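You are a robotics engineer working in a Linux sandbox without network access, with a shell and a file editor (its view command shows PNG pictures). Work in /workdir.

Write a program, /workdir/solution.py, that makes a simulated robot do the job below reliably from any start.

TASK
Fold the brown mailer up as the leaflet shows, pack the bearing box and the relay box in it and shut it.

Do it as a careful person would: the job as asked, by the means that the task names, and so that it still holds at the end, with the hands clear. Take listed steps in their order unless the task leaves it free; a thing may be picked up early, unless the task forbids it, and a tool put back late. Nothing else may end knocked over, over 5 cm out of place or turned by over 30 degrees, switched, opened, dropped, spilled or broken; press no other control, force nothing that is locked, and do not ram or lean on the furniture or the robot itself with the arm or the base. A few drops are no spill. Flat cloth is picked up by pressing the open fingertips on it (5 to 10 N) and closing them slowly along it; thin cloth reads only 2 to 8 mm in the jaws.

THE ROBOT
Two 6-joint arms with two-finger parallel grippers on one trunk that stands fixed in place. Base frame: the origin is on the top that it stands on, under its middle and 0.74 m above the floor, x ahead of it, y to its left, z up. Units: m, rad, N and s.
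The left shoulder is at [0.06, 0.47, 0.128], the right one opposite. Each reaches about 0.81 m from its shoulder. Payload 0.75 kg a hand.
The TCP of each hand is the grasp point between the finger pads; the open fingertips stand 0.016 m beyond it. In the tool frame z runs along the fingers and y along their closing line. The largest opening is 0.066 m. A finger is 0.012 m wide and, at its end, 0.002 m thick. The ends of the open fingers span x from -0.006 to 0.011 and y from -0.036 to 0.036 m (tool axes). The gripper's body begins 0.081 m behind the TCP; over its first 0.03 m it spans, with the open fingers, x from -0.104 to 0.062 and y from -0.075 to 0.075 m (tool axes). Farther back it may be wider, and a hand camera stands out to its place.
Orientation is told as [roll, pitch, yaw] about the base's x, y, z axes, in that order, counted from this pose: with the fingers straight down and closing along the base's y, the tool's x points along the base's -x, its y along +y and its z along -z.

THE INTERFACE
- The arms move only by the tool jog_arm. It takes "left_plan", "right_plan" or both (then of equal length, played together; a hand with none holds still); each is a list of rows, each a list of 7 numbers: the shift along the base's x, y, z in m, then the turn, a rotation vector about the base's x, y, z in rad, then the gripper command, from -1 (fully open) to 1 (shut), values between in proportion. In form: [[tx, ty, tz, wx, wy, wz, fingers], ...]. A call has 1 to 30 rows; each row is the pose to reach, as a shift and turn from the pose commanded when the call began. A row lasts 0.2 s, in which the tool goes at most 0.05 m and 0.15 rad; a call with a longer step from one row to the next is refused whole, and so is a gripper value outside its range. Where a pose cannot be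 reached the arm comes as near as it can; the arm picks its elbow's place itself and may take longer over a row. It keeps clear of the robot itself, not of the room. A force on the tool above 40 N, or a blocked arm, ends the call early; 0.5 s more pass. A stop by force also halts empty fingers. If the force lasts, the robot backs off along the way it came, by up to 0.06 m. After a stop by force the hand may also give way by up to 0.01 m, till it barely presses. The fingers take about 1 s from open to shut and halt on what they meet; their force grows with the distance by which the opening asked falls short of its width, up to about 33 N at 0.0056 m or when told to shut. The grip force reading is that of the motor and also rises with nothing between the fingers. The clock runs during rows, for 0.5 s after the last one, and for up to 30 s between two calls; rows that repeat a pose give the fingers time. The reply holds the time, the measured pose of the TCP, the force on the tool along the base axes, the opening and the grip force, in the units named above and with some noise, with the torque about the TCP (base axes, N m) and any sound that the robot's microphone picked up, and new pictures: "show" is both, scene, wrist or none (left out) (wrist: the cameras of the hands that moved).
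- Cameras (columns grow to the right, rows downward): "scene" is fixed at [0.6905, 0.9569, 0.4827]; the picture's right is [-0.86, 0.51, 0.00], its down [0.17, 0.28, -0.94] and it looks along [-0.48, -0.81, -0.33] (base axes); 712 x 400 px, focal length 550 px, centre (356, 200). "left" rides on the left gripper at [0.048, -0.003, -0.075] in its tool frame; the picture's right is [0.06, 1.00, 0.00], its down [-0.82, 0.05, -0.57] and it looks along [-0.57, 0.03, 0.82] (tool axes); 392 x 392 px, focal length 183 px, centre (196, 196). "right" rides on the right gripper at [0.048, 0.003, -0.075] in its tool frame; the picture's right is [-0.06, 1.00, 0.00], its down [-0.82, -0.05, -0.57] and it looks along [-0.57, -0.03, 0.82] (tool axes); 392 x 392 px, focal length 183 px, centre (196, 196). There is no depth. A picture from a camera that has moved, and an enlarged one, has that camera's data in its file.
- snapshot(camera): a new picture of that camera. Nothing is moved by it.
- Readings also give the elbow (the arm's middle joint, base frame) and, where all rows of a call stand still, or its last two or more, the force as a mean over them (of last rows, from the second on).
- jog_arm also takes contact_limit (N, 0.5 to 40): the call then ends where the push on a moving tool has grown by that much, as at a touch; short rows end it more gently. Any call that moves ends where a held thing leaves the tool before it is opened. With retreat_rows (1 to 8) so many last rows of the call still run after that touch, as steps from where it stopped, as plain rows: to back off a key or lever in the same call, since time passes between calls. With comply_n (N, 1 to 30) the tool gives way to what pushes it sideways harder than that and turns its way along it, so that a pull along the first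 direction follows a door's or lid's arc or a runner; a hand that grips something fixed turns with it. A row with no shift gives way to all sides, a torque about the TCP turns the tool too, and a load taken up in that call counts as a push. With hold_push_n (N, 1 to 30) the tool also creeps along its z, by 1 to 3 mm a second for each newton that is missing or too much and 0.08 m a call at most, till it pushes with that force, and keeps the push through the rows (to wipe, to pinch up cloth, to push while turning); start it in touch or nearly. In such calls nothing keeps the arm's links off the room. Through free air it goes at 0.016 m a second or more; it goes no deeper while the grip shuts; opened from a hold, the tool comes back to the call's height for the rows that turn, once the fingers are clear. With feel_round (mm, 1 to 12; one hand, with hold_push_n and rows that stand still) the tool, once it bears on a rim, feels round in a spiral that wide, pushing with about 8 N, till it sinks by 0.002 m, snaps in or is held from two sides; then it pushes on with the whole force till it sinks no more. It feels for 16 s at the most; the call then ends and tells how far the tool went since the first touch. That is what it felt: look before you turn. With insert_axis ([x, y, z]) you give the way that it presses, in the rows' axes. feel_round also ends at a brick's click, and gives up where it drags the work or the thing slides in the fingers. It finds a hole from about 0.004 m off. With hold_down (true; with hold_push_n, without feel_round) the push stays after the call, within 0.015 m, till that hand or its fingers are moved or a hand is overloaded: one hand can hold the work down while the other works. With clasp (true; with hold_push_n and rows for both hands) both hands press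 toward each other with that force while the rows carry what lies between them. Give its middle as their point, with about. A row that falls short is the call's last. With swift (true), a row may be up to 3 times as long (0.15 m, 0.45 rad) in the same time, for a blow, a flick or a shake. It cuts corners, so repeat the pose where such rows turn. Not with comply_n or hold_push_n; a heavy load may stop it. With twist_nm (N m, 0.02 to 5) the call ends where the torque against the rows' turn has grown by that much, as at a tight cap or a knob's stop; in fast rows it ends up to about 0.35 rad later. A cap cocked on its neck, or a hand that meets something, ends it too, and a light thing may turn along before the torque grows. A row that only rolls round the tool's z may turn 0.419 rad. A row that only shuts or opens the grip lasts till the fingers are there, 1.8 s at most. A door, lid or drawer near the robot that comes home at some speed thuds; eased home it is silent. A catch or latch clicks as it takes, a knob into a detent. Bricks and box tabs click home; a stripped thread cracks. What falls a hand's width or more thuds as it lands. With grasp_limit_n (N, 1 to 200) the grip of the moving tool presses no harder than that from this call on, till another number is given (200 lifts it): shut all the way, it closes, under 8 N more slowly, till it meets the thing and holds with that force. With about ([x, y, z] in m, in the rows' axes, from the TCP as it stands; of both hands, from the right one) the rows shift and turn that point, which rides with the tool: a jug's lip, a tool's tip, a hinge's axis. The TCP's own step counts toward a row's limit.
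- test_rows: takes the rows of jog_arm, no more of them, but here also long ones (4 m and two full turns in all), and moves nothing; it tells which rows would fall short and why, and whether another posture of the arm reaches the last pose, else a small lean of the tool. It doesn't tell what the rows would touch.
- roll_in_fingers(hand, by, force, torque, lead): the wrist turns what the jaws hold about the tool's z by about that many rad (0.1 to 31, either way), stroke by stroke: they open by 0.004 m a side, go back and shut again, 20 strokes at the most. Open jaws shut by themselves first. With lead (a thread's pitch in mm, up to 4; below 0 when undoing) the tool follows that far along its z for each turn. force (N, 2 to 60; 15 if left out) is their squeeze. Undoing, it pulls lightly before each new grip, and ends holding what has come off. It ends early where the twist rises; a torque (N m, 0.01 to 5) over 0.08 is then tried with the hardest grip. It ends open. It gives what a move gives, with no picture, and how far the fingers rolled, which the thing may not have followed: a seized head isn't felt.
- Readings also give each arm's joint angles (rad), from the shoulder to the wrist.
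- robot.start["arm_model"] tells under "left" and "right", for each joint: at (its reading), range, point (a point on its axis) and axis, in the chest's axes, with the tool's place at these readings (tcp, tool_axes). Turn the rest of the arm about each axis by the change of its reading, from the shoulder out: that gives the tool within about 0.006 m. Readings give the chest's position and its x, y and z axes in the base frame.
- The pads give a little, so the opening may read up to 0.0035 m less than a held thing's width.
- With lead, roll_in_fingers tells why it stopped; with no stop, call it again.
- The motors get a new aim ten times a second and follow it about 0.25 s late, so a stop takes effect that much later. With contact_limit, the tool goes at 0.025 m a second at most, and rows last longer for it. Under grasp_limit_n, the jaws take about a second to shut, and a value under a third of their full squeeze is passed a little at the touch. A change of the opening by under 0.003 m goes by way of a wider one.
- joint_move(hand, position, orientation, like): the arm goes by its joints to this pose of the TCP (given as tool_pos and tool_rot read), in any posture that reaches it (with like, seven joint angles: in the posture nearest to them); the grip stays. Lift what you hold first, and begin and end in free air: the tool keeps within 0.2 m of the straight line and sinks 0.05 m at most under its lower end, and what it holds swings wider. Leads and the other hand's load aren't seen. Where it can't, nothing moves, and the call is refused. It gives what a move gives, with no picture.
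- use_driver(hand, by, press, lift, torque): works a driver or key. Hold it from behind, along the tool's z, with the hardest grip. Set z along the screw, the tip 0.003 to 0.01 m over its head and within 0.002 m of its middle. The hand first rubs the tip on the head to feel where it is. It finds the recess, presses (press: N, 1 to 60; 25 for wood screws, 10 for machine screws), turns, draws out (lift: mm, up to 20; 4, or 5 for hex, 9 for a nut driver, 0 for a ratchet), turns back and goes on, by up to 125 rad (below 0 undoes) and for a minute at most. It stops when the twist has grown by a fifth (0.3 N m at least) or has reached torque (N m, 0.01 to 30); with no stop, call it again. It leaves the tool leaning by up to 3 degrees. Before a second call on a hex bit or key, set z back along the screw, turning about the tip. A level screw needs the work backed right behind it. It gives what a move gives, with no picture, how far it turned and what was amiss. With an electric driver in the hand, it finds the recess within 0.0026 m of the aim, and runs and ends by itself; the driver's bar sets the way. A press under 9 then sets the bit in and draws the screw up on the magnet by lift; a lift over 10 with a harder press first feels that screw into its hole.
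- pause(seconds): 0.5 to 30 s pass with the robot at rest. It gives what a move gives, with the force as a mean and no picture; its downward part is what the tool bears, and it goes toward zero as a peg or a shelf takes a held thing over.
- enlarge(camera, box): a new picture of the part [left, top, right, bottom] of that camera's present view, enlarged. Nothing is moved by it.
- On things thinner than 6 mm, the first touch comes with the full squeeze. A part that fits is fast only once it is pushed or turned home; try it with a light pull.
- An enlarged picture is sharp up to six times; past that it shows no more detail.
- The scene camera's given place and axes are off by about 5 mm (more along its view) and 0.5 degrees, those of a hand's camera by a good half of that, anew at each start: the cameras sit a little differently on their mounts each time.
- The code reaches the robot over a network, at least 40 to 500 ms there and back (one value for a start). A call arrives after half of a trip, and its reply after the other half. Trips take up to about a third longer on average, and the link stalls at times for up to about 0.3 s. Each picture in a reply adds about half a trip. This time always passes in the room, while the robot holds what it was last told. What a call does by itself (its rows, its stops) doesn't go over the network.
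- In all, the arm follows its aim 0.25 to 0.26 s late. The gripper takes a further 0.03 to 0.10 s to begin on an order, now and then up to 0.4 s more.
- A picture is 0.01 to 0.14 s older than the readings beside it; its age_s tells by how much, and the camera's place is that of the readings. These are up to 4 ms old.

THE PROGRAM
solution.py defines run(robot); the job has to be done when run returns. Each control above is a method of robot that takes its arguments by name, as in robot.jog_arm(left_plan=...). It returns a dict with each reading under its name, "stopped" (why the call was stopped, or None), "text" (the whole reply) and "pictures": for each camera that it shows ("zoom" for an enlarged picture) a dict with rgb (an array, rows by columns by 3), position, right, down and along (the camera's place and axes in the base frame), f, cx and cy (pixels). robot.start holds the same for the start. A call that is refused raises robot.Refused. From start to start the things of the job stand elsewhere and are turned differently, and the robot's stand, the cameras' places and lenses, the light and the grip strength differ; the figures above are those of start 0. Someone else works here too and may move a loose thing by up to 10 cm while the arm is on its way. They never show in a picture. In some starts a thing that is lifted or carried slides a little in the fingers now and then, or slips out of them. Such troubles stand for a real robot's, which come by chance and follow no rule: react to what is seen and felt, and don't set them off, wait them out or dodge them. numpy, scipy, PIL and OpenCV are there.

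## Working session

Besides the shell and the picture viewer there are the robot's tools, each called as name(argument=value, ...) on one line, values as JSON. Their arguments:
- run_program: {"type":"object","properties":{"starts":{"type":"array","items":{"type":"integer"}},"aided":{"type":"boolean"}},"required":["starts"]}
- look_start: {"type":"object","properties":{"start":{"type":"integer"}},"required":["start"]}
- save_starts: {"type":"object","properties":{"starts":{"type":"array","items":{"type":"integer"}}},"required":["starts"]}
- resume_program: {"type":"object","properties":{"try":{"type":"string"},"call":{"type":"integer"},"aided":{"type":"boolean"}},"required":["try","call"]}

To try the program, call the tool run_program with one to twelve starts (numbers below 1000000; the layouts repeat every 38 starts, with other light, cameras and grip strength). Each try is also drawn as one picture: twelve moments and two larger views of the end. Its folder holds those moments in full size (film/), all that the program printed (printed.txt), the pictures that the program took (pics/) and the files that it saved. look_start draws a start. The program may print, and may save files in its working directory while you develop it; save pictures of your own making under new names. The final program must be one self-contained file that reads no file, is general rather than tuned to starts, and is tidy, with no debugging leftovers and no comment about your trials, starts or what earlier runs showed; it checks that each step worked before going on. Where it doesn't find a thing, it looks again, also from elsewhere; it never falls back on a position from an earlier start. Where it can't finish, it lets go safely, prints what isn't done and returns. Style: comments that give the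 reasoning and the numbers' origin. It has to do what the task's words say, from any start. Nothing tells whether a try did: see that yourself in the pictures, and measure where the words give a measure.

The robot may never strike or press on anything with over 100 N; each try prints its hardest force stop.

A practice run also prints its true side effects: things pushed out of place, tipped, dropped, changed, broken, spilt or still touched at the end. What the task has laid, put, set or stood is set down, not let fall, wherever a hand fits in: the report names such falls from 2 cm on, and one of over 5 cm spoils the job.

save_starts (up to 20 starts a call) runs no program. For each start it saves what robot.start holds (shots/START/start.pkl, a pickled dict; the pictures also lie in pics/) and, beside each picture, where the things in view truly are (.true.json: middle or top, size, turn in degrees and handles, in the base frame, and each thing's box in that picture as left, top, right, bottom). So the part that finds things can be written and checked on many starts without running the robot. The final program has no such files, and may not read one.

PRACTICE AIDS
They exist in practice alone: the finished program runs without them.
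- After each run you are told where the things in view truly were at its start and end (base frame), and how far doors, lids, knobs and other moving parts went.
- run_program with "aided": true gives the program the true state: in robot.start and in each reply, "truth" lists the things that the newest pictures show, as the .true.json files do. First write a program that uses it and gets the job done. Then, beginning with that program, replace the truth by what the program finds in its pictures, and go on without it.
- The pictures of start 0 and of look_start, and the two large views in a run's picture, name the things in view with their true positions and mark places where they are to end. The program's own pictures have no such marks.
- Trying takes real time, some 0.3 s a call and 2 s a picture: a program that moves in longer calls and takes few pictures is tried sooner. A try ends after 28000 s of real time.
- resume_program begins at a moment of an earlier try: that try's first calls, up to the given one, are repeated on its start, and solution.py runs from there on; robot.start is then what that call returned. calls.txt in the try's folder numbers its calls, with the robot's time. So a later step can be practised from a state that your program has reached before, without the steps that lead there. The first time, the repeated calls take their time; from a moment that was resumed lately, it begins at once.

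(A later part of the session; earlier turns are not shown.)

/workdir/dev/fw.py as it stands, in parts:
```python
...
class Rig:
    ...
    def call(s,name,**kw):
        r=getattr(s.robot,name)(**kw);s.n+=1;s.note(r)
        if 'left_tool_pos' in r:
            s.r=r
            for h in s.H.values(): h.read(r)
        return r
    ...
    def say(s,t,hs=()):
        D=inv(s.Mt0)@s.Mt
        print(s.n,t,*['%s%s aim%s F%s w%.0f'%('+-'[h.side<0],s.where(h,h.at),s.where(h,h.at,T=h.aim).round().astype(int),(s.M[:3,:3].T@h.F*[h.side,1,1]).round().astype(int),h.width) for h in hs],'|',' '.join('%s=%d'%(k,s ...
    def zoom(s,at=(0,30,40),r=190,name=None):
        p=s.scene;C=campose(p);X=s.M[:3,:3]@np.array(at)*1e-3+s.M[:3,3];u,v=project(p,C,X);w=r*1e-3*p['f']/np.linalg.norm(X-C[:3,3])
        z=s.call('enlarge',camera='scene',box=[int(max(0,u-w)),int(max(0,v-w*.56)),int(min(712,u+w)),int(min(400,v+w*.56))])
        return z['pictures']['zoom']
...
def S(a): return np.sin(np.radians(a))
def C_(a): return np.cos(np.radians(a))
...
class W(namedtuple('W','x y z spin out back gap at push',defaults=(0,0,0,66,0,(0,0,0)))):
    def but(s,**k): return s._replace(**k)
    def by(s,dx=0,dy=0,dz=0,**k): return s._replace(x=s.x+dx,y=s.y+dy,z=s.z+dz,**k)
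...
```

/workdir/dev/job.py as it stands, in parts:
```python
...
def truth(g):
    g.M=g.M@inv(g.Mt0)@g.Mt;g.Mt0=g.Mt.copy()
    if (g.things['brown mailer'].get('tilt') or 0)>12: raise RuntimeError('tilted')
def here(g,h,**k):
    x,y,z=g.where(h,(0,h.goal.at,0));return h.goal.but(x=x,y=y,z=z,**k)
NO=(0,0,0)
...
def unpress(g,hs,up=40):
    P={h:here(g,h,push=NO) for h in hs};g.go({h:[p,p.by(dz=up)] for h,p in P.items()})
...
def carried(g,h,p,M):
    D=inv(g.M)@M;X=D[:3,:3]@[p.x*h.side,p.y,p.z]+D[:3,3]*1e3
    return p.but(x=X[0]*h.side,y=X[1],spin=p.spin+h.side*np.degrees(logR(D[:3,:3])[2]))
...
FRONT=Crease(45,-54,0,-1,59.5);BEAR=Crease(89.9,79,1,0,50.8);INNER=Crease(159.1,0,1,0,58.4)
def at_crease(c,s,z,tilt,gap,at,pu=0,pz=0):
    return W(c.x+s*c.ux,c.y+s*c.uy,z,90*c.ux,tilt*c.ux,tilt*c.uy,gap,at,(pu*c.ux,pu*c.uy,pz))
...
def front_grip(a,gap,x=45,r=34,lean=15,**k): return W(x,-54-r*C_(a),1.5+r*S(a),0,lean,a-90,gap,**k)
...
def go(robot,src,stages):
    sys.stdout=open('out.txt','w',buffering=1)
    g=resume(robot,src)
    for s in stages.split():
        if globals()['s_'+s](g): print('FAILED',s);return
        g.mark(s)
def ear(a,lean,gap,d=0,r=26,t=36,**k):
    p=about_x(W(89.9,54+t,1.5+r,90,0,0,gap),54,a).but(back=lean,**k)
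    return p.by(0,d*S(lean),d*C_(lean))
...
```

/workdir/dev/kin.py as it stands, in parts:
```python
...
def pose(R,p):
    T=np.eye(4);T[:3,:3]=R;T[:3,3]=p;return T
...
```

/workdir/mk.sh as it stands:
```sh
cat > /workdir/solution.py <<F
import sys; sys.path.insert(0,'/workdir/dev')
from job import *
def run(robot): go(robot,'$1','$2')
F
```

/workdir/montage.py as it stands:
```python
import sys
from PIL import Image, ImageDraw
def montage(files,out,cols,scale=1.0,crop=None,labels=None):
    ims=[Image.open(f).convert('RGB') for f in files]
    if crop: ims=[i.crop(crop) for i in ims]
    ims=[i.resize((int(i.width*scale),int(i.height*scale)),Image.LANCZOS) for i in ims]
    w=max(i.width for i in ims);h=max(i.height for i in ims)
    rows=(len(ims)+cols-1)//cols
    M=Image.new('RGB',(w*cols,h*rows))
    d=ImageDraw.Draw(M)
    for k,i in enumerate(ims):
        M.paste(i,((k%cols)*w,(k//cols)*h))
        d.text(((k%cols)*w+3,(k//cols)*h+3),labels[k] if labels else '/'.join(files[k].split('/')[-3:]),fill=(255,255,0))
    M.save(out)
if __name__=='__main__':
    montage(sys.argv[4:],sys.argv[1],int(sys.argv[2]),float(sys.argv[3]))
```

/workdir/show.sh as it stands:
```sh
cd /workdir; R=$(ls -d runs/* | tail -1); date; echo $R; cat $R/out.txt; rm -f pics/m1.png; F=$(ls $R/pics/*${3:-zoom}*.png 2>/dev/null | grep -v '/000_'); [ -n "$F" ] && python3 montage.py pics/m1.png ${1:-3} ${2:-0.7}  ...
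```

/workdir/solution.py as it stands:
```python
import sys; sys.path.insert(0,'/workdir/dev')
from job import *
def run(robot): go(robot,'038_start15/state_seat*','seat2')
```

resume_program(try="038_start15", call=157, aided=true)

```text
start 15: the program ran to its end; ended at 352 s after 13 calls; force stops 0; side effects: spares mailer front is still touched; spares mailer right inner is still touched; picture: runs/040_start15/film.png
truly, at the start (base frame, m): brown mailer middle [0.168, -0.023, 0.002], turned 90.0 degrees; bearing box middle [0.031, -0.185, 0.008], turned 96.0 degrees; brown mailer inside top [0.164, -0.023, 0.003], turned 90.0 degrees; relay box middle [0.049, 0.185, 0.009], turned -166.0 degrees; brown mailer right front ear middle [0.25, 0.09, 0.002], turned to -0.0 degrees (shut 90.0, open 0.0); brown mailer front wall middle [0.251, -0.023, 0.002], turned to 0.0 degrees (shut 90.0, open 0.0); brown mailer left front ear middle [0.249, -0.137, 0.002], turned to -0.0 degrees (shut 90.0, open 0.0); brown mailer right outer wall middle [0.168, 0.1, 0.002], turned to -0.0 degrees (shut 90.0, open 0.0); brown mailer right wall top middle [0.168, 0.133, 0.002], turned to 0.0 degrees (shut 90.0, open 0.0); brown mailer left inner wall middle [0.167, -0.211, 0.002], turned to 0.0 degrees (shut 90.0, open 0.0); brown mailer right inner wall middle [0.168, 0.165, 0.002], turned to 0.0 degrees (shut 90.0, open 0.0); brown mailer left wall top middle [0.167, -0.179, 0.002], turned to 0.0 degrees (shut 90.0, open 0.0); brown mailer left outer wall middle [0.167, -0.146, 0.002], turned to -0.0 degrees (shut 90.0, open 0.0); brown mailer right back ear middle [0.086, 0.091, 0.002], turned to 0.0 degrees (shut 90.0, open 0.0); brown mailer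 back wall middle [0.084, -0.023, 0.002], turned to -0.0 degrees (shut 90.0, open 0.0); brown mailer left back ear middle [0.085, -0.137, 0.002], turned to 0.0 degrees (shut 90.0, open 0.0)
truly, at the end (base frame, m): brown mailer middle [0.241, 0.007, 0.002], turned 92.0 degrees; brown mailer inside top [0.237, 0.007, 0.003], turned 92.0 degrees; relay box middle [0.049, 0.185, 0.009], turned -166.0 degrees; brown mailer right inner wall middle [0.238, 0.098, 0.067], turned to 81.3 degrees (shut 90.0, open 0.0); brown mailer left front ear middle [0.273, -0.082, 0.029], turned to 89.3 degrees (shut 90.0, open 0.0); brown mailer right wall top middle [0.237, 0.126, 0.058], turned to 23.6 degrees (shut 90.0, open 0.0); brown mailer front wall middle [0.294, 0.009, 0.031], turned to 91.7 degrees (shut 90.0, open 0.0); brown mailer right front ear middle [0.267, 0.098, 0.029], turned to 89.5 degrees (shut 90.0, open 0.0); brown mailer right outer wall middle [0.238, 0.113, 0.028], turned to 64.5 degrees (shut 90.0, open 0.0); brown mailer right back ear middle [0.183, 0.096, 0.038], turned to 89.0 degrees (shut 90.0, open 0.0); brown mailer left outer wall middle [0.244, -0.116, 0.002], turned to 0.7 degrees (shut 90.0, open 0.0); brown mailer left back ear middle [0.189, -0.084, 0.038], turned to 91.1 degrees (shut 90.0, open 0.0); brown mailer left wall top middle [0.245, -0.148, 0.002], turned to -0.6 degrees (shut 90.0, open 0.0); brown mailer back wall middle [0.167, 0.005, 0.024], turned to 49.0 degrees (shut 90.0, open 0.0); brown mailer right lid wing middle [0.109, 0.107, 0.085], turned to -1.4 degrees (shut 90.0, open 0.0); brown mailer left inner wall middle [0.246, -0.181, 0.003], turned to 0.5 degrees (shut 90.0, open 0.0)
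truly, parts that move: brown mailer right front ear turns from 90 (shut) to 0 (open) degrees: -0 at the start, -0 to 90 on the way, 89.5 at the end; brown mailer front wall turns from 90 (shut) to 0 (open) degrees: 0 at the start, 0 to 91.7 on the way, 91.7 at the end; brown mailer left front ear turns from 90 (shut) to 0 (open) degrees: -0 at the start, -0 to 89.3 on the way, 89.3 at the end; brown mailer right outer wall turns from 90 (shut) to 0 (open) degrees: -0 at the start, -0 to 90.5 on the way, 64.5 at the end; brown mailer right wall top turns from 90 (shut) to 0 (open) degrees: 0 at the start, 0 to 73.5 on the way, 23.6 at the end; brown mailer left inner wall turns from 90 (shut) to 0 (open) degrees: 0 at the start, 0 to 0.6 on the way, 0.5 at the end; brown mailer right inner wall turns from 90 (shut) to 0 (open) degrees: 0 at the start, 0 to 126 on the way, 81.3 at the end; brown mailer left wall top turns from 90 (shut) to 0 (open) degrees: 0 at the start, -0.6 to 0 on the way, -0.6 at the end
```

```bash
cd /workdir && sh show.sh 3 0.7
```

```text
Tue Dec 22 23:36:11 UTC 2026
runs/040_start15
159 squeeze +[90.9 -3.  36.5] aim[90 -3 38] F[-12  -7  -1] w9 | back=91 bear-=92 fear+=90 fear-=89 front=82 inner+=120 outer+=90 top+=58 | M [0 0] 0 t0
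160 let go -[ 45.2 -64.6  83.1] aim[ 45 -64  86] F[-8 -6 -3] w30 | back=91 bear-=91 fear+=90 fear-=89 front=82 inner+=119 outer+=90 top+=59 | M [ 0 -1] 0 t0
162 front -[ 47.4 -52.5  34.5] aim[ 45 -52  35] F[-11 -10   6] w4 | back=91 bear-=91 fear+=90 fear-=89 front=83 inner+=119 outer+=90 top+=59 | M [-1  5] -2 t0
163 slide +[90.8 -3.1 27.2] aim[91 -2 35] F[-1  0 18] w9 | back=81 bear-=91 fear+=89 fear-=89 front=90 inner+=112 outer+=90 top+=67 | M [0 0] 0 t0
165 relax +[91.1 -3.3 26.7] aim[91 -3 27] F[-4 -1  6] w8 | back=81 bear+=89 bear-=91 fear+=89 fear-=89 front=90 inner+=112 outer+=90 top+=67 | M [0 0] 0 t0
166 off +[89.2 -3.9 77.6] aim[89 -3 80] F[-14  -9  -2] w0 | back=49 bear+=75 bear-=91 fear+=89 fear-=89 front=91 inner+=67 outer+=53 top+=37 | M [-1  0] 1 t0
168 press top +[77.3 -4.3 74.5] aim[88 -3 63] F[-4 -1 34] w0 | back=48 bear+=88 bear-=91 fear+=89 fear-=89 front=91 inner+=81 outer+=64 top+=23 | M [-1  0] 1 t0
MARK seat2 170 351.9
```

```bash
cd /workdir && cat >> dev/job.py <<'F'
def s_seat3(g):
    h,A=g.P,g.N;bk=-22;truth(g)
    g.go({h:W(80,-3,80,90,8,bk,40)},free=.7)
    g.go({h:[W(79,-3,45,90,5,bk,38),W(72,-3,33,90,-10,bk,32,-16),W(84,-3,33,90,-10,bk,19,-9.5)]},v=5,hold=2,say='near',grasp_limit_n=10)
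    g.go({h:W(85,-3,33,90,-10,bk,5,-7.5)},hold=4,say='squeeze')
    for f in(10,16,22): g.go({h:here(g,h).by(dz=-1,push=(0,0,-f))},hold=3,say='slide')
    g.zoom((70,0,40),100)
    g.go({h:here(g,h,push=NO,gap=32,at=-16).by(-10)},say='open',grasp_limit_n=200)
    g.go({h:[W(85,-3,35,90,0,bk,32),W(85,-3,80,90,0,bk,32),W(20,-10,90,90,0,bk,60)]},say='off',show='wrist');g.zoom((70,0,40),100)
F
sh mk.sh '038_start15/state_seat*' 'seat3'
```

```text
(no output)
```

resume_program(try="038_start15", call=157, aided=true)

```text
start 15: the program ran to its end; ended at 342 s after 11 calls; force stops 0; side effects: spares mailer left back ear is still touched; picture: runs/041_start15/film.png
truly, at the start (base frame, m): brown mailer middle [0.168, -0.023, 0.002], turned 90.0 degrees; bearing box middle [0.031, -0.185, 0.008], turned 96.0 degrees; brown mailer inside top [0.164, -0.023, 0.003], turned 90.0 degrees; relay box middle [0.049, 0.185, 0.009], turned -166.0 degrees; brown mailer right front ear middle [0.25, 0.09, 0.002], turned to -0.0 degrees (shut 90.0, open 0.0); brown mailer front wall middle [0.251, -0.023, 0.002], turned to 0.0 degrees (shut 90.0, open 0.0); brown mailer left front ear middle [0.249, -0.137, 0.002], turned to -0.0 degrees (shut 90.0, open 0.0); brown mailer right outer wall middle [0.168, 0.1, 0.002], turned to -0.0 degrees (shut 90.0, open 0.0); brown mailer right wall top middle [0.168, 0.133, 0.002], turned to 0.0 degrees (shut 90.0, open 0.0); brown mailer left inner wall middle [0.167, -0.211, 0.002], turned to 0.0 degrees (shut 90.0, open 0.0); brown mailer right inner wall middle [0.168, 0.165, 0.002], turned to 0.0 degrees (shut 90.0, open 0.0); brown mailer left wall top middle [0.167, -0.179, 0.002], turned to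 0.0 degrees (shut 90.0, open 0.0); brown mailer left outer wall middle [0.167, -0.146, 0.002], turned to -0.0 degrees (shut 90.0, open 0.0); brown mailer right back ear middle [0.086, 0.091, 0.002], turned to 0.0 degrees (shut 90.0, open 0.0); brown mailer back wall middle [0.084, -0.023, 0.002], turned to -0.0 degrees (shut 90.0, open 0.0); brown mailer left back ear middle [0.085, -0.137, 0.002], turned to 0.0 degrees (shut 90.0, open 0.0)
truly, at the end (base frame, m): brown mailer middle [0.248, 0.008, 0.002], turned 91.0 degrees; brown mailer inside top [0.244, 0.008, 0.003], turned 91.0 degrees; relay box middle [0.049, 0.185, 0.009], turned -166.0 degrees; brown mailer left back ear middle [0.22, -0.082, 0.029], turned to 93.2 degrees (shut 90.0, open 0.0); brown mailer left front ear middle [0.285, -0.082, 0.033], turned to 89.3 degrees (shut 90.0, open 0.0); brown mailer left outer wall middle [0.251, -0.115, 0.002], turned to 0.8 degrees (shut 90.0, open 0.0); brown mailer right wall top middle [0.245, 0.098, 0.063], turned to 57.9 degrees (shut 90.0, open 0.0); brown mailer right inner wall middle [0.246, 0.079, 0.04], turned to 88.8 degrees (shut 90.0, open 0.0); brown mailer lid middle [0.195, 0.006, 0.113], turned to -1.4 degrees (shut 90.0, open 0.0); brown mailer left lid wing middle [0.199, -0.097, 0.113], turned to 1.0 degrees (shut 90.0, open 0.0); brown mailer left wall top middle [0.252, -0.148, 0.002], turned to -0.6 degrees (shut 90.0, open 0.0); brown mailer right front ear middle [0.28, 0.099, 0.033], turned to 89.8 degrees (shut 90.0, open 0.0); brown mailer right outer wall middle [0.245, 0.101, 0.032], turned to 89.7 degrees (shut 90.0, open 0.0); brown mailer right lid wing middle [0.192, 0.11, 0.114], turned to -2.3 degrees (shut 90.0,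 open 0.0); brown mailer front wall middle [0.306, 0.009, 0.031], turned to 81.1 degrees (shut 90.0, open 0.0); brown mailer back wall middle [0.195, 0.006, 0.031], turned to 91.6 degrees (shut 90.0, open 0.0)
truly, parts that move: brown mailer right front ear turns from 90 (shut) to 0 (open) degrees: -0 at the start, -0 to 90 on the way, 89.8 at the end; brown mailer front wall turns from 90 (shut) to 0 (open) degrees: 0 at the start, 0 to 82.9 on the way, 81.1 at the end; brown mailer left front ear turns from 90 (shut) to 0 (open) degrees: -0 at the start, -0 to 89.3 on the way, 89.3 at the end; brown mailer right outer wall turns from 90 (shut) to 0 (open) degrees: -0 at the start, -0 to 90.4 on the way, 89.7 at the end; brown mailer right wall top turns from 90 (shut) to 0 (open) degrees: 0 at the start, 0 to 61.5 on the way, 57.9 at the end; brown mailer left inner wall turns from 90 (shut) to 0 (open) degrees: 0 at the start, 0 to 0.5 on the way, 0.5 at the end; brown mailer right inner wall turns from 90 (shut) to 0 (open) degrees: 0 at the start, 0 to 120.2 on the way, 88.8 at the end; brown mailer left wall top turns from 90 (shut) to 0 (open) degrees: 0 at the start, -0.6 to 0 on the way, -0.6 at the end
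```

```bash
cd /workdir && sh show.sh 3 0.7 _
```

```text
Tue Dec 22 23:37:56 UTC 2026
runs/041_start15
159 near +[82.9 -3.6 34.6] aim[84 -3 33] F[-10  -5  -1] w20 | back=91 bear-=92 fear+=89 fear-=89 front=82 inner+=114 outer+=90 top+=58 | M [0 0] 0 t0
160 squeeze +[83.9 -4.5 36.4] aim[85 -3 33] F[12  7  0] w10 | back=91 bear-=92 fear+=90 fear-=89 front=82 inner+=120 outer+=90 top+=59 | M [0 0] 0 t1
161 slide +[84.1 -5.4 34.5] aim[84 -5 35] F[14  9 11] w11 | back=91 bear-=92 fear+=90 fear-=89 front=82 inner+=119 outer+=90 top+=60 | M [ 0 -1] 0 t0
162 slide +[83.7 -8.8 27.6] aim[84 -5 33] F[ 8  5 15] w11 | back=91 bear-=92 fear+=90 fear-=89 front=82 inner+=118 outer+=90 top+=60 | M [-1 -2] -1 t0
163 slide +[ 83.5 -12.3  15. ] aim[84 -9 27] F[12  7 15] w12 | back=91 bear-=93 fear+=90 fear-=89 front=82 inner+=118 outer+=90 top+=61 | M [-1 -3] -1 t0
165 open +[ 72.6 -13.7  14. ] aim[ 74 -12  15] F[ 9  7 -2] w33 | back=91 bear-=93 fear+=89 fear-=89 front=81 inner+=107 outer+=90 top+=59 | M [-1 -3] -2 t0
  !! 166 ['left hand out of reach, approached as far as the arm can: row 7 (row 7: the arm would meet the other arm; short by 0.02 m and 0.0 rad)']
166 off +[40.3 -5.8 90.6] aim[40 -6 91] F[12  7 -2] w60 | back=91 bear-=93 fear+=89 fear-=89 front=81 inner+=90 outer+=89 top+=57 | M [-1 -3] -2 t0
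MARK seat3 168 342.4
```

View /workdir/pics/m1.png

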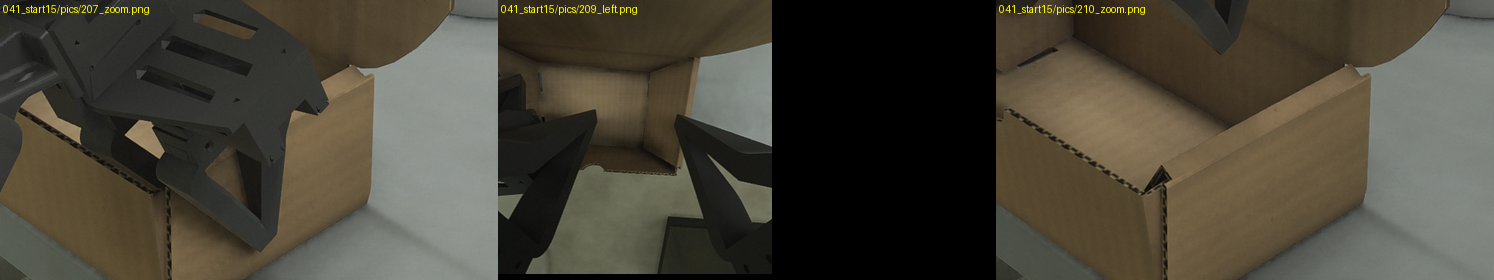

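```bash
cd /workdir && cat >> dev/job.py <<'F'
def front_wall(g,B,A,a0=17,lam=30,M=140):
    c=FRONT._replace(x=32);d=(c.L*S(a0)-5)/C_(lam)
    def at(a,k=1): return at_crease(c,c.L*C_(a)+1.5-d*S(lam),1.5+c.L*S(a)-d*C_(lam),lam,36,18,-k*(M/c.L*S(a)+1.2*C_(a))).but(out=20)
    def both(L,**k): g.go({B:L,A:[A.goal.but(push=(0,-p.push[1],-20)) for p in L]},v=50,**k)
    G=lambda a,gap=0,**k:front_grip(a,gap,x=32,**{'lean':0,**k})
    p=at(a0,0)
    g.go({B:p.by(0,-14,30)},free=.7);g.go({B:p.by(0,-14,0)},say='beside')
    both([p.by(0,-6),p,at(a0,.5)]+[at(a) for a in np.linspace(a0,60,7)]+[G(60,30,r=40,lean=20,at=13,push=(0,2.5,0)),G(60,20,lean=20,at=8,push=(0,2.5,0))],say='arc')
    both([G(60,10,lean=20,at=3,push=(0,1,0)),G(60,lean=20)],hold=3,say='grip')
    unpress(g,[A],60)
    g.go({B:[G(a) for a in np.linspace(70,138,8)]+[G(143,push=(0,0,-20))]},say='over')
    for i in range(2): g.call('pause',seconds=15);g.say('held',[B])
    g.go({B:[G(138,push=(0,0,-3))]+[G(a) for a in np.linspace(135,90,6)]})
    g.go({B:[G(90,30),G(90,30,r=80)]},say='off');g.call('pause',seconds=3);g.say('rest')
def s_back(g):
    A,B=g.P,g.N;truth(g);w=g.ang['front']+2;x0=g.M[0,3]
    g.go({A:front_grip(w,30,r=85,lean=28),B:W(130,40,90,90,5,10,30)},free=.7)
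    g.go({A:[front_grip(w,30,lean=28),front_grip(w,0,lean=28)]},hold=2,say='grip')
    def Mx(x): return pose(Rz(np.pi/2),[x,0,0])
    g.go({A:carried(g,A,front_grip(w,0,lean=28).by(dz=1),Mx(.327))},v=10,say='out');truth(g)
    g.go({B:ear(0,30,30,45)},free=.7);g.go({B:[ear(0,30,30),ear(0,30,0)]},hold=2,say='grip')
    def at(a):
        M=Mx(np.interp(a,[0,30,45,70],[.327,.327,.29,.205]));f=4*S(a+35)
        return {B:carried(g,B,ear(a,30-a*2/3,0,push=(0,-f,0)),M),A:carried(g,A,front_grip(92,0,lean=28,push=(0,f,-3)),M)}
    for a in(30,60,90):
        L=[at(t) for t in np.linspace(a-25,a,6)];g.go({h:[l[h] for l in L] for h in(A,B)},v=10,say='raise')
    truth(g)
    g.go({B:ear(92,-30,0,push=(0,-3,-15)),A:here(g,A,push=(0,3,-3))},v=5,say='crank')
    g.go({B:here(g,B,push=(0,0,-15)),A:here(g,A,push=NO)},say='clamp')
    g.go({A:[A.goal.but(gap=36),A.goal.by(20,0,50,gap=36),W(170,-20,80,90,0,0,40)]},say='off');truth(g)
def s_scoop(g,h=None):
    h=h or g.P;truth(g);c=INNER._replace(y=-5);a0=18;lam=14;d=13;bk=-22
    x0,z0=c.x+c.L*C_(a0),1.5+c.L*S(a0);R=np.hypot(x0-93.3,z0-1.5);b0=np.degrees(np.arctan2(z0-1.5,x0-93.3))
    def at(b,R,f=0): return W(93.3+R*C_(b)+1.5-d*S(lam),c.y,1.5+R*S(b)-d*C_(lam),90,lam,max(bk,-b/2),40,20,(-f*C_(b),0,0))
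    p=at(b0,R)
    g.go({h:p.by(12,0,30)},free=.7);g.go({h:p.by(12,0,0)},say='beside')
    g.go({h:[at(b0,R,2),at(15,R-4,2),at(25,R-6,2)]+[at(b,R-7,2) for b in range(35,106,10)]},v=8,say='arc')
    g.call('pause',seconds=3)
    g.go({h:[at(b,R-5) for b in(95,85,75,65)]+[at(60,R+30)]},say='off');g.zoom((100,0,60),170)
def s_roll(g,h=None):
    h=h or g.P;truth(g);bk=-22
    def at(x,z,tilt,gap=None): return W(x,-3,z,90,tilt,bk,(97-x)/C_(tilt) if gap is None else gap,-((97-x)/C_(tilt) if gap is None else gap)/2)
    g.go({h:[at(185,130,14,10),at(180,75,14,10)]},free=.6)
    g.go({h:[at(150,75,14,30),at(85,80,14,45),at(72,74,14,45)]},v=10,say='in');g.zoom((70,0,40),130)
    g.go({h:[at(52,63,14)]},v=5,say='in')
    g.go({h:[at(52,50,10),at(60,35,5)]},v=5,say='down');g.zoom((70,0,40),130)
    g.go({h:[at(72,29,0),at(80,28,0)]},v=3,say='down')
    g.go({h:W(90,-3,28,90,0,bk,0)},hold=4,say='squeeze');g.zoom((70,0,40),130)
F
sh mk.sh '034_start15/state_drag*' 'front earsP earsN back scoop roll'
```

```text
(no output)
```

resume_program(try="034_start15", call=14, aided=true)

```text
start 15: the program ran to its end; ended at 312 s after 123 calls; force stops 2, the hardest at 40 N; side effects: spares mailer right front ear is still touched; spares mailer right back ear is still touched; spares mailer left back ear is still touched; picture: runs/042_start15/film.png
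truly, at the start (base frame, m): brown mailer middle [0.168, -0.023, 0.002], turned 90.0 degrees; bearing box middle [0.031, -0.185, 0.008], turned 96.0 degrees; brown mailer inside top [0.164, -0.023, 0.003], turned 90.0 degrees; relay box middle [0.049, 0.185, 0.009], turned -166.0 degrees; brown mailer right front ear middle [0.25, 0.09, 0.002], turned to -0.0 degrees (shut 90.0, open 0.0); brown mailer front wall middle [0.251, -0.023, 0.002], turned to 0.0 degrees (shut 90.0, open 0.0); brown mailer left front ear middle [0.249, -0.137, 0.002], turned to -0.0 degrees (shut 90.0, open 0.0); brown mailer right outer wall middle [0.168, 0.1, 0.002], turned to -0.0 degrees (shut 90.0, open 0.0); brown mailer right wall top middle [0.168, 0.133, 0.002], turned to 0.0 degrees (shut 90.0, open 0.0); brown mailer left inner wall middle [0.167, -0.211, 0.002], turned to 0.0 degrees (shut 90.0, open 0.0); brown mailer right inner wall middle [0.168, 0.165, 0.002], turned to 0.0 degrees (shut 90.0, open 0.0); brown mailer left wall top middle [0.167, -0.179, 0.002], turned to 0.0 degrees (shut 90.0, open 0.0); brown mailer left outer wall middle [0.167, -0.146, 0.002], turned to -0.0 degrees (shut 90.0, open 0.0); brown mailer right back ear middle [0.086, 0.091, 0.002], turned to 0.0 degrees (shut 90.0, open 0.0); brown mailer back wall middle [0.084, -0.023, 0.002], turned to -0.0 degrees (shut 90.0, open 0.0); brown mailer left back ear middle [0.085, -0.137, 0.002], turned to 0.0 degrees (shut 90.0, open 0.0)
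truly, at the end (base frame, m): brown mailer middle [0.242, -0.003, 0.002], turned 88.0 degrees; brown mailer inside top [0.238, -0.003, 0.003], turned 88.0 degrees; relay box middle [0.049, 0.185, 0.009], turned -166.0 degrees; brown mailer left back ear middle [0.209, -0.088, 0.029], turned to 100.0 degrees (shut 90.0, open 0.0); brown mailer right front ear middle [0.28, 0.084, 0.033], turned to 92.9 degrees (shut 90.0, open 0.0); brown mailer right back ear middle [0.216, 0.087, 0.029], turned to 93.3 degrees (shut 90.0, open 0.0); brown mailer right outer wall middle [0.246, 0.118, 0.013], turned to 23.2 degrees (shut 90.0, open 0.0); brown mailer left front ear middle [0.273, -0.094, 0.033], turned to 89.9 degrees (shut 90.0, open 0.0); brown mailer left outer wall middle [0.237, -0.126, 0.002], turned to 0.7 degrees (shut 90.0, open 0.0); brown mailer right wall top middle [0.248, 0.148, 0.026], turned to 0.6 degrees (shut 90.0, open 0.0); brown mailer left lid wing middle [0.189, -0.105, 0.113], turned to 1.1 degrees (shut 90.0, open 0.0); brown mailer left wall top middle [0.236, -0.159, 0.002], turned to 0.6 degrees (shut 90.0, open 0.0); brown mailer right inner wall middle [0.249, 0.173, 0.046], turned to 15.7 degrees (shut 90.0, open 0.0); brown mailer back wall middle [0.189, -0.001, 0.031], turned to 92.6 degrees (shut 90.0, open 0.0); brown mailer right lid wing middle [0.197, 0.102, 0.113], turned to 0.8 degrees (shut 90.0, open 0.0); brown mailer front wall middle [0.3, -0.005, 0.03], turned to 81.7 degrees (shut 90.0, open 0.0)
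truly, parts that move: brown mailer right front ear turns from 90 (shut) to 0 (open) degrees: -0 at the start, -9.4 to 156 on the way, 92.9 at the end; brown mailer front wall turns from 90 (shut) to 0 (open) degrees: 0 at the start, 0 to 137.4 on the way, 81.7 at the end; brown mailer left front ear turns from 90 (shut) to 0 (open) degrees: -0 at the start, -3.6 to 158.3 on the way, 89.9 at the end; brown mailer right outer wall turns from 90 (shut) to 0 (open) degrees: -0 at the start, -0.2 to 50.6 on the way, 23.2 at the end; brown mailer right wall top turns from 90 (shut) to 0 (open) degrees: 0 at the start, 0 to 9.6 on the way, 0.6 at the end; brown mailer left inner wall turns from 90 (shut) to 0 (open) degrees: 0 at the start, -0.1 to 40.8 on the way, 14.8 at the end; brown mailer right inner wall turns from 90 (shut) to 0 (open) degrees: 0 at the start, 0 to 40.4 on the way, 15.7 at the end; brown mailer left wall top turns from 90 (shut) to 0 (open) degrees: 0 at the start, 0 to 5 on the way, 0.6 at the end
```

```bash
cd /workdir && sh show.sh 4 0.5 | sed 's/aim\[[^]]*\] //g; s/ [bf]ear[+-]=\(8[7-9]\|9[0-5]\)//g'
```

```text
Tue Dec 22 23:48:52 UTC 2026
runs/042_start15
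20 roll +[ 45.  -52.7   5.8] F[-3  0 29] w56 | front=42 | M [0 1] 0 t0
26 hold -[62.4 30.2  3.3] F[-6 -4 14] w0 | front=16 | M [-2  0] 0 t0
28 beside +[  31.9 -120.5    8.3] F[-2 -3  5] w36 | front=16 | M [-2  0] 0 t0
29 arc +[ 35.9 -69.9  30.1] F[-2 -5  4] w21 -[63.2 31.6  3.3] F[-8 -1 18] w0 | front=50 | M [-1  4] 2 t0
30 grip +[ 34.8 -68.1  31.8] F[13 12  3] w3 -[63.7 31.7  3.2] F[-8 -3 18] w0 | front=54 | M [-1  4] 2 t0
  !! 32 ['stopped in row 20 (left hand): the force on the tool passed its limit at 40 N (the readings are from after the stop) (hand on the other arm); the commanded pose is now the measured one']
32 over +[ 38.3 -68.2  36.6] F[ 1 -1  0] w3 | bear+=6 fear+=-9 front=137 outer+=7 | M [ -5 -49] 14 t8
33 held +[ 39.3 -69.4  37. ] F[-4 -1 -1] w3 | bear+=6 fear+=-9 fear-=-3 front=137 outer+=7 | M [ -5 -51] 15 t8
34 held +[ 39.5 -69.4  37.4] F[-2 -1  0] w2 | bear+=6 fear+=-9 fear-=-3 front=137 outer+=7 | M [ -5 -52] 15 t9
  !! 35 ['left hand out of reach, approached as far as the arm can: row 5 (row 5: the arm would meet the other arm; short by 0.004 m and 0.07 rad)']
  !! 36 ['left hand out of reach, approached as far as the arm can: row 1 (row 1: the arm would meet the other arm; short by 0.012 m and 0.122 rad)']
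36 off +[ 42.  -55.   33.2] F[ 6 -6  1] w4 | front=124 | M [  1 -27] 12 t1
37 rest | front=123 | M [  1 -27] 12 t1
  !! 38 ['stopped in row 5 (right hand): the force on the tool passed its limit at 40 N (the readings are from after the stop) (hand on the other arm); the commanded pose is now the measured one']
MARK front 39 102.1
43 hold -[125.6  14.1   5.5] F[ 4  4 16] w0 | front=118 top-=3 | M [1 4] 8 t6
49 roll +[155.5   1.1   6.2] F[18  2 23] w59 | front=81 inner+=40 top+=5 | M [-1  0] 0 t0
56 roll +[77.  78.5  6.4] F[21 -2 19] w57 | bear+=53 inner+=14 | M [0 0] 0 t0
60 beside +[146.7  79.    6.6] F[-2  0  6] w40 | bear+=22 inner+=14 | M [0 0] 0 t0
61 over +[51.4 79.1 10.8] F[12 -2  9] w41 | bear+=172 front=81 | M [0 0] 0 t0
63 off +[103.4  80.   77.9] F[ 0  1 -7] w40 | front=81 inner+=14 | M [0 0] 0 t0
65 ear grip +[127.6 -58.   35.4] F[-1 -2  6] w2 | front=81 inner+=14 | M [0 0] 0 t0
67 spun +[ 57.3 -46.3  39. ] F[25  2  2] w3 | fear+=155 front=78 inner+=14 | M [0 0] -1 t0
71 ear +[ 89.8 -25.9  84.8] F[-1  1 -7] w30 | front=81 inner+=14 | M [-1 -1] -1 t0
MARK earsP 73 178.9
77 hold +[125.7  15.7   4.4] F[-7 -1 16] w0 | front=81 inner+=14 | M [0 0] 0 t0
83 roll -[154.5   0.6   4.2] F[12 13 22] w57 | front=81 inner+=14 inner-=40 top-=5 | M [0 0] 0 t0
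90 roll -[77.5 78.7  3.8] F[13  9 21] w55 | bear-=52 inner+=14 inner-=14 | M [0 0] 0 t0
94 beside -[146.9  80.    6.3] F[-1 -1  5] w40 | bear-=21 front=81 inner+=14 inner-=14 | M [0 0] 0 t0
95 over -[51.8 79.7  8.9] F[5 2 7] w40 | bear-=172 front=81 inner+=14 | M [0 0] 0 t0
97 off -[102.5  80.   77.5] F[-2  0 -8] w40 | front=81 inner+=14 inner-=14 | M [0 0] 0 t0
99 ear grip -[129.  -58.   35.9] F[-1 -2  4] w2 | front=83 inner+=14 inner-=14 | M [0 1] 0 t0
101 spun -[ 50.7 -44.6  39.9] F[11 10 -2] w2 | fear-=157 front=80 inner+=14 inner-=14 | M [0 1] 0 t1
105 ear -[ 88.9 -25.   83.6] F[-2 -1 -8] w30 | front=81 inner+=14 inner-=14 | M [1 2] 0 t0
MARK earsN 107 252.0
109 grip +[ 44.8 -56.3  34.1] F[0 0 5] w2 | front=82 inner+=14 inner-=14 | M [-1  1] 0 t0
110 out +[   7.  -167.    37.6] F[12  6  0] w2 | front=90 inner+=14 | M [ -24 -105] -15 t1
112 grip -[90.4 89.3 27.6] F[-3  0  4] w2 | front=90 inner-=14 | M [ 0 -1] 0 t1
113 raise +[ 49.9 -47.1  30.9] F[ -6 -12  -1] w2 -[87.2 82.6 40.8] F[14 11 -2] w2 | back=16 front=92 | M [4 5] 1 t3
114 raise +[54.3 32.7 34.6] F[ -7 -15   2] w2 -[ 84.3 146.2  44.8] F[4 4 2] w2 | back=39 front=92 inner-=14 | M [ 7 83] 2 t0
115 raise +[56.7 63.8 34.3] F[ -8 -14   2] w2 -[ 81.5 161.2  46. ] F[16 12 14] w2 | back=59 front=92 inner-=14 | M [ 10 114] 2 t0
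116 crank -[89.8 24.7 32.6] F[13 14 17] w2 +[ 45.7 -50.9  34.5] F[-9 -7  2] w2 | back=92 front=92 inner-=14 | M [0 0] 0 t0
117 clamp -[89.4 24.6 32.6] F[17 12 22] w2 +[ 45.8 -51.3  34.6] F[-7 -4  2] w2 | back=92 front=92 inner-=14 | M [0 0] 0 t0
118 off +[169.9 -19.7  79.3] F[ 0  0 -3] w40 | back=92 inner+=14 inner-=14 | M [1 0] 0 t0
MARK back 119 282.3
121 beside +[225.6  -5.6   6.7] F[-1 -1  5] w40 | back=92 front=81 inner+=14 inner-=14 | M [0 0] 0 t0
123 arc +[ 98.3 -60.4  97.5] F[38 -4  6] w46 | back=92 bear-=119 inner+=30 outer+=50 top+=9 | M [-31 -23] -14 t0
125 off +[168.8  -4.2 120.3] F[-9 -7 -1] w40 | back=92 bear-=101 front=81 inner+=16 inner-=14 | M [-12 -13] -6 t0
MARK scoop 127 298.5
129 in +[71.8 -1.9 76.1] F[9 7 0] w45 | back=92 bear-=100 inner+=15 outer+=23 | M [ 0 -1] -1 t0
131 in +[51.2 -2.6 65.4] F[9 6 2] w46 | back=92 bear-=100 front=81 inner+=15 outer+=23 | M [ 0 -2] -1 t0
132 down +[59.5 -2.8 37.2] F[11  8  0] w37 | back=92 bear-=100 front=81 inner+=15 outer+=23 | M [ 0 -2] -1 t0
134 down +[80.4 -3.  29.4] F[-11  -7  -1] w17 | back=92 bear-=100 front=81 inner+=15 outer+=23 | M [ 0 -2] -1 t0
135 squeeze +[89.1 -3.  28.9] F[-11  -8   0] w2 | back=92 bear-=100 front=81 inner+=15 outer+=23 | M [ 1 -2] -1 t0
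MARK roll 137 312.2
```

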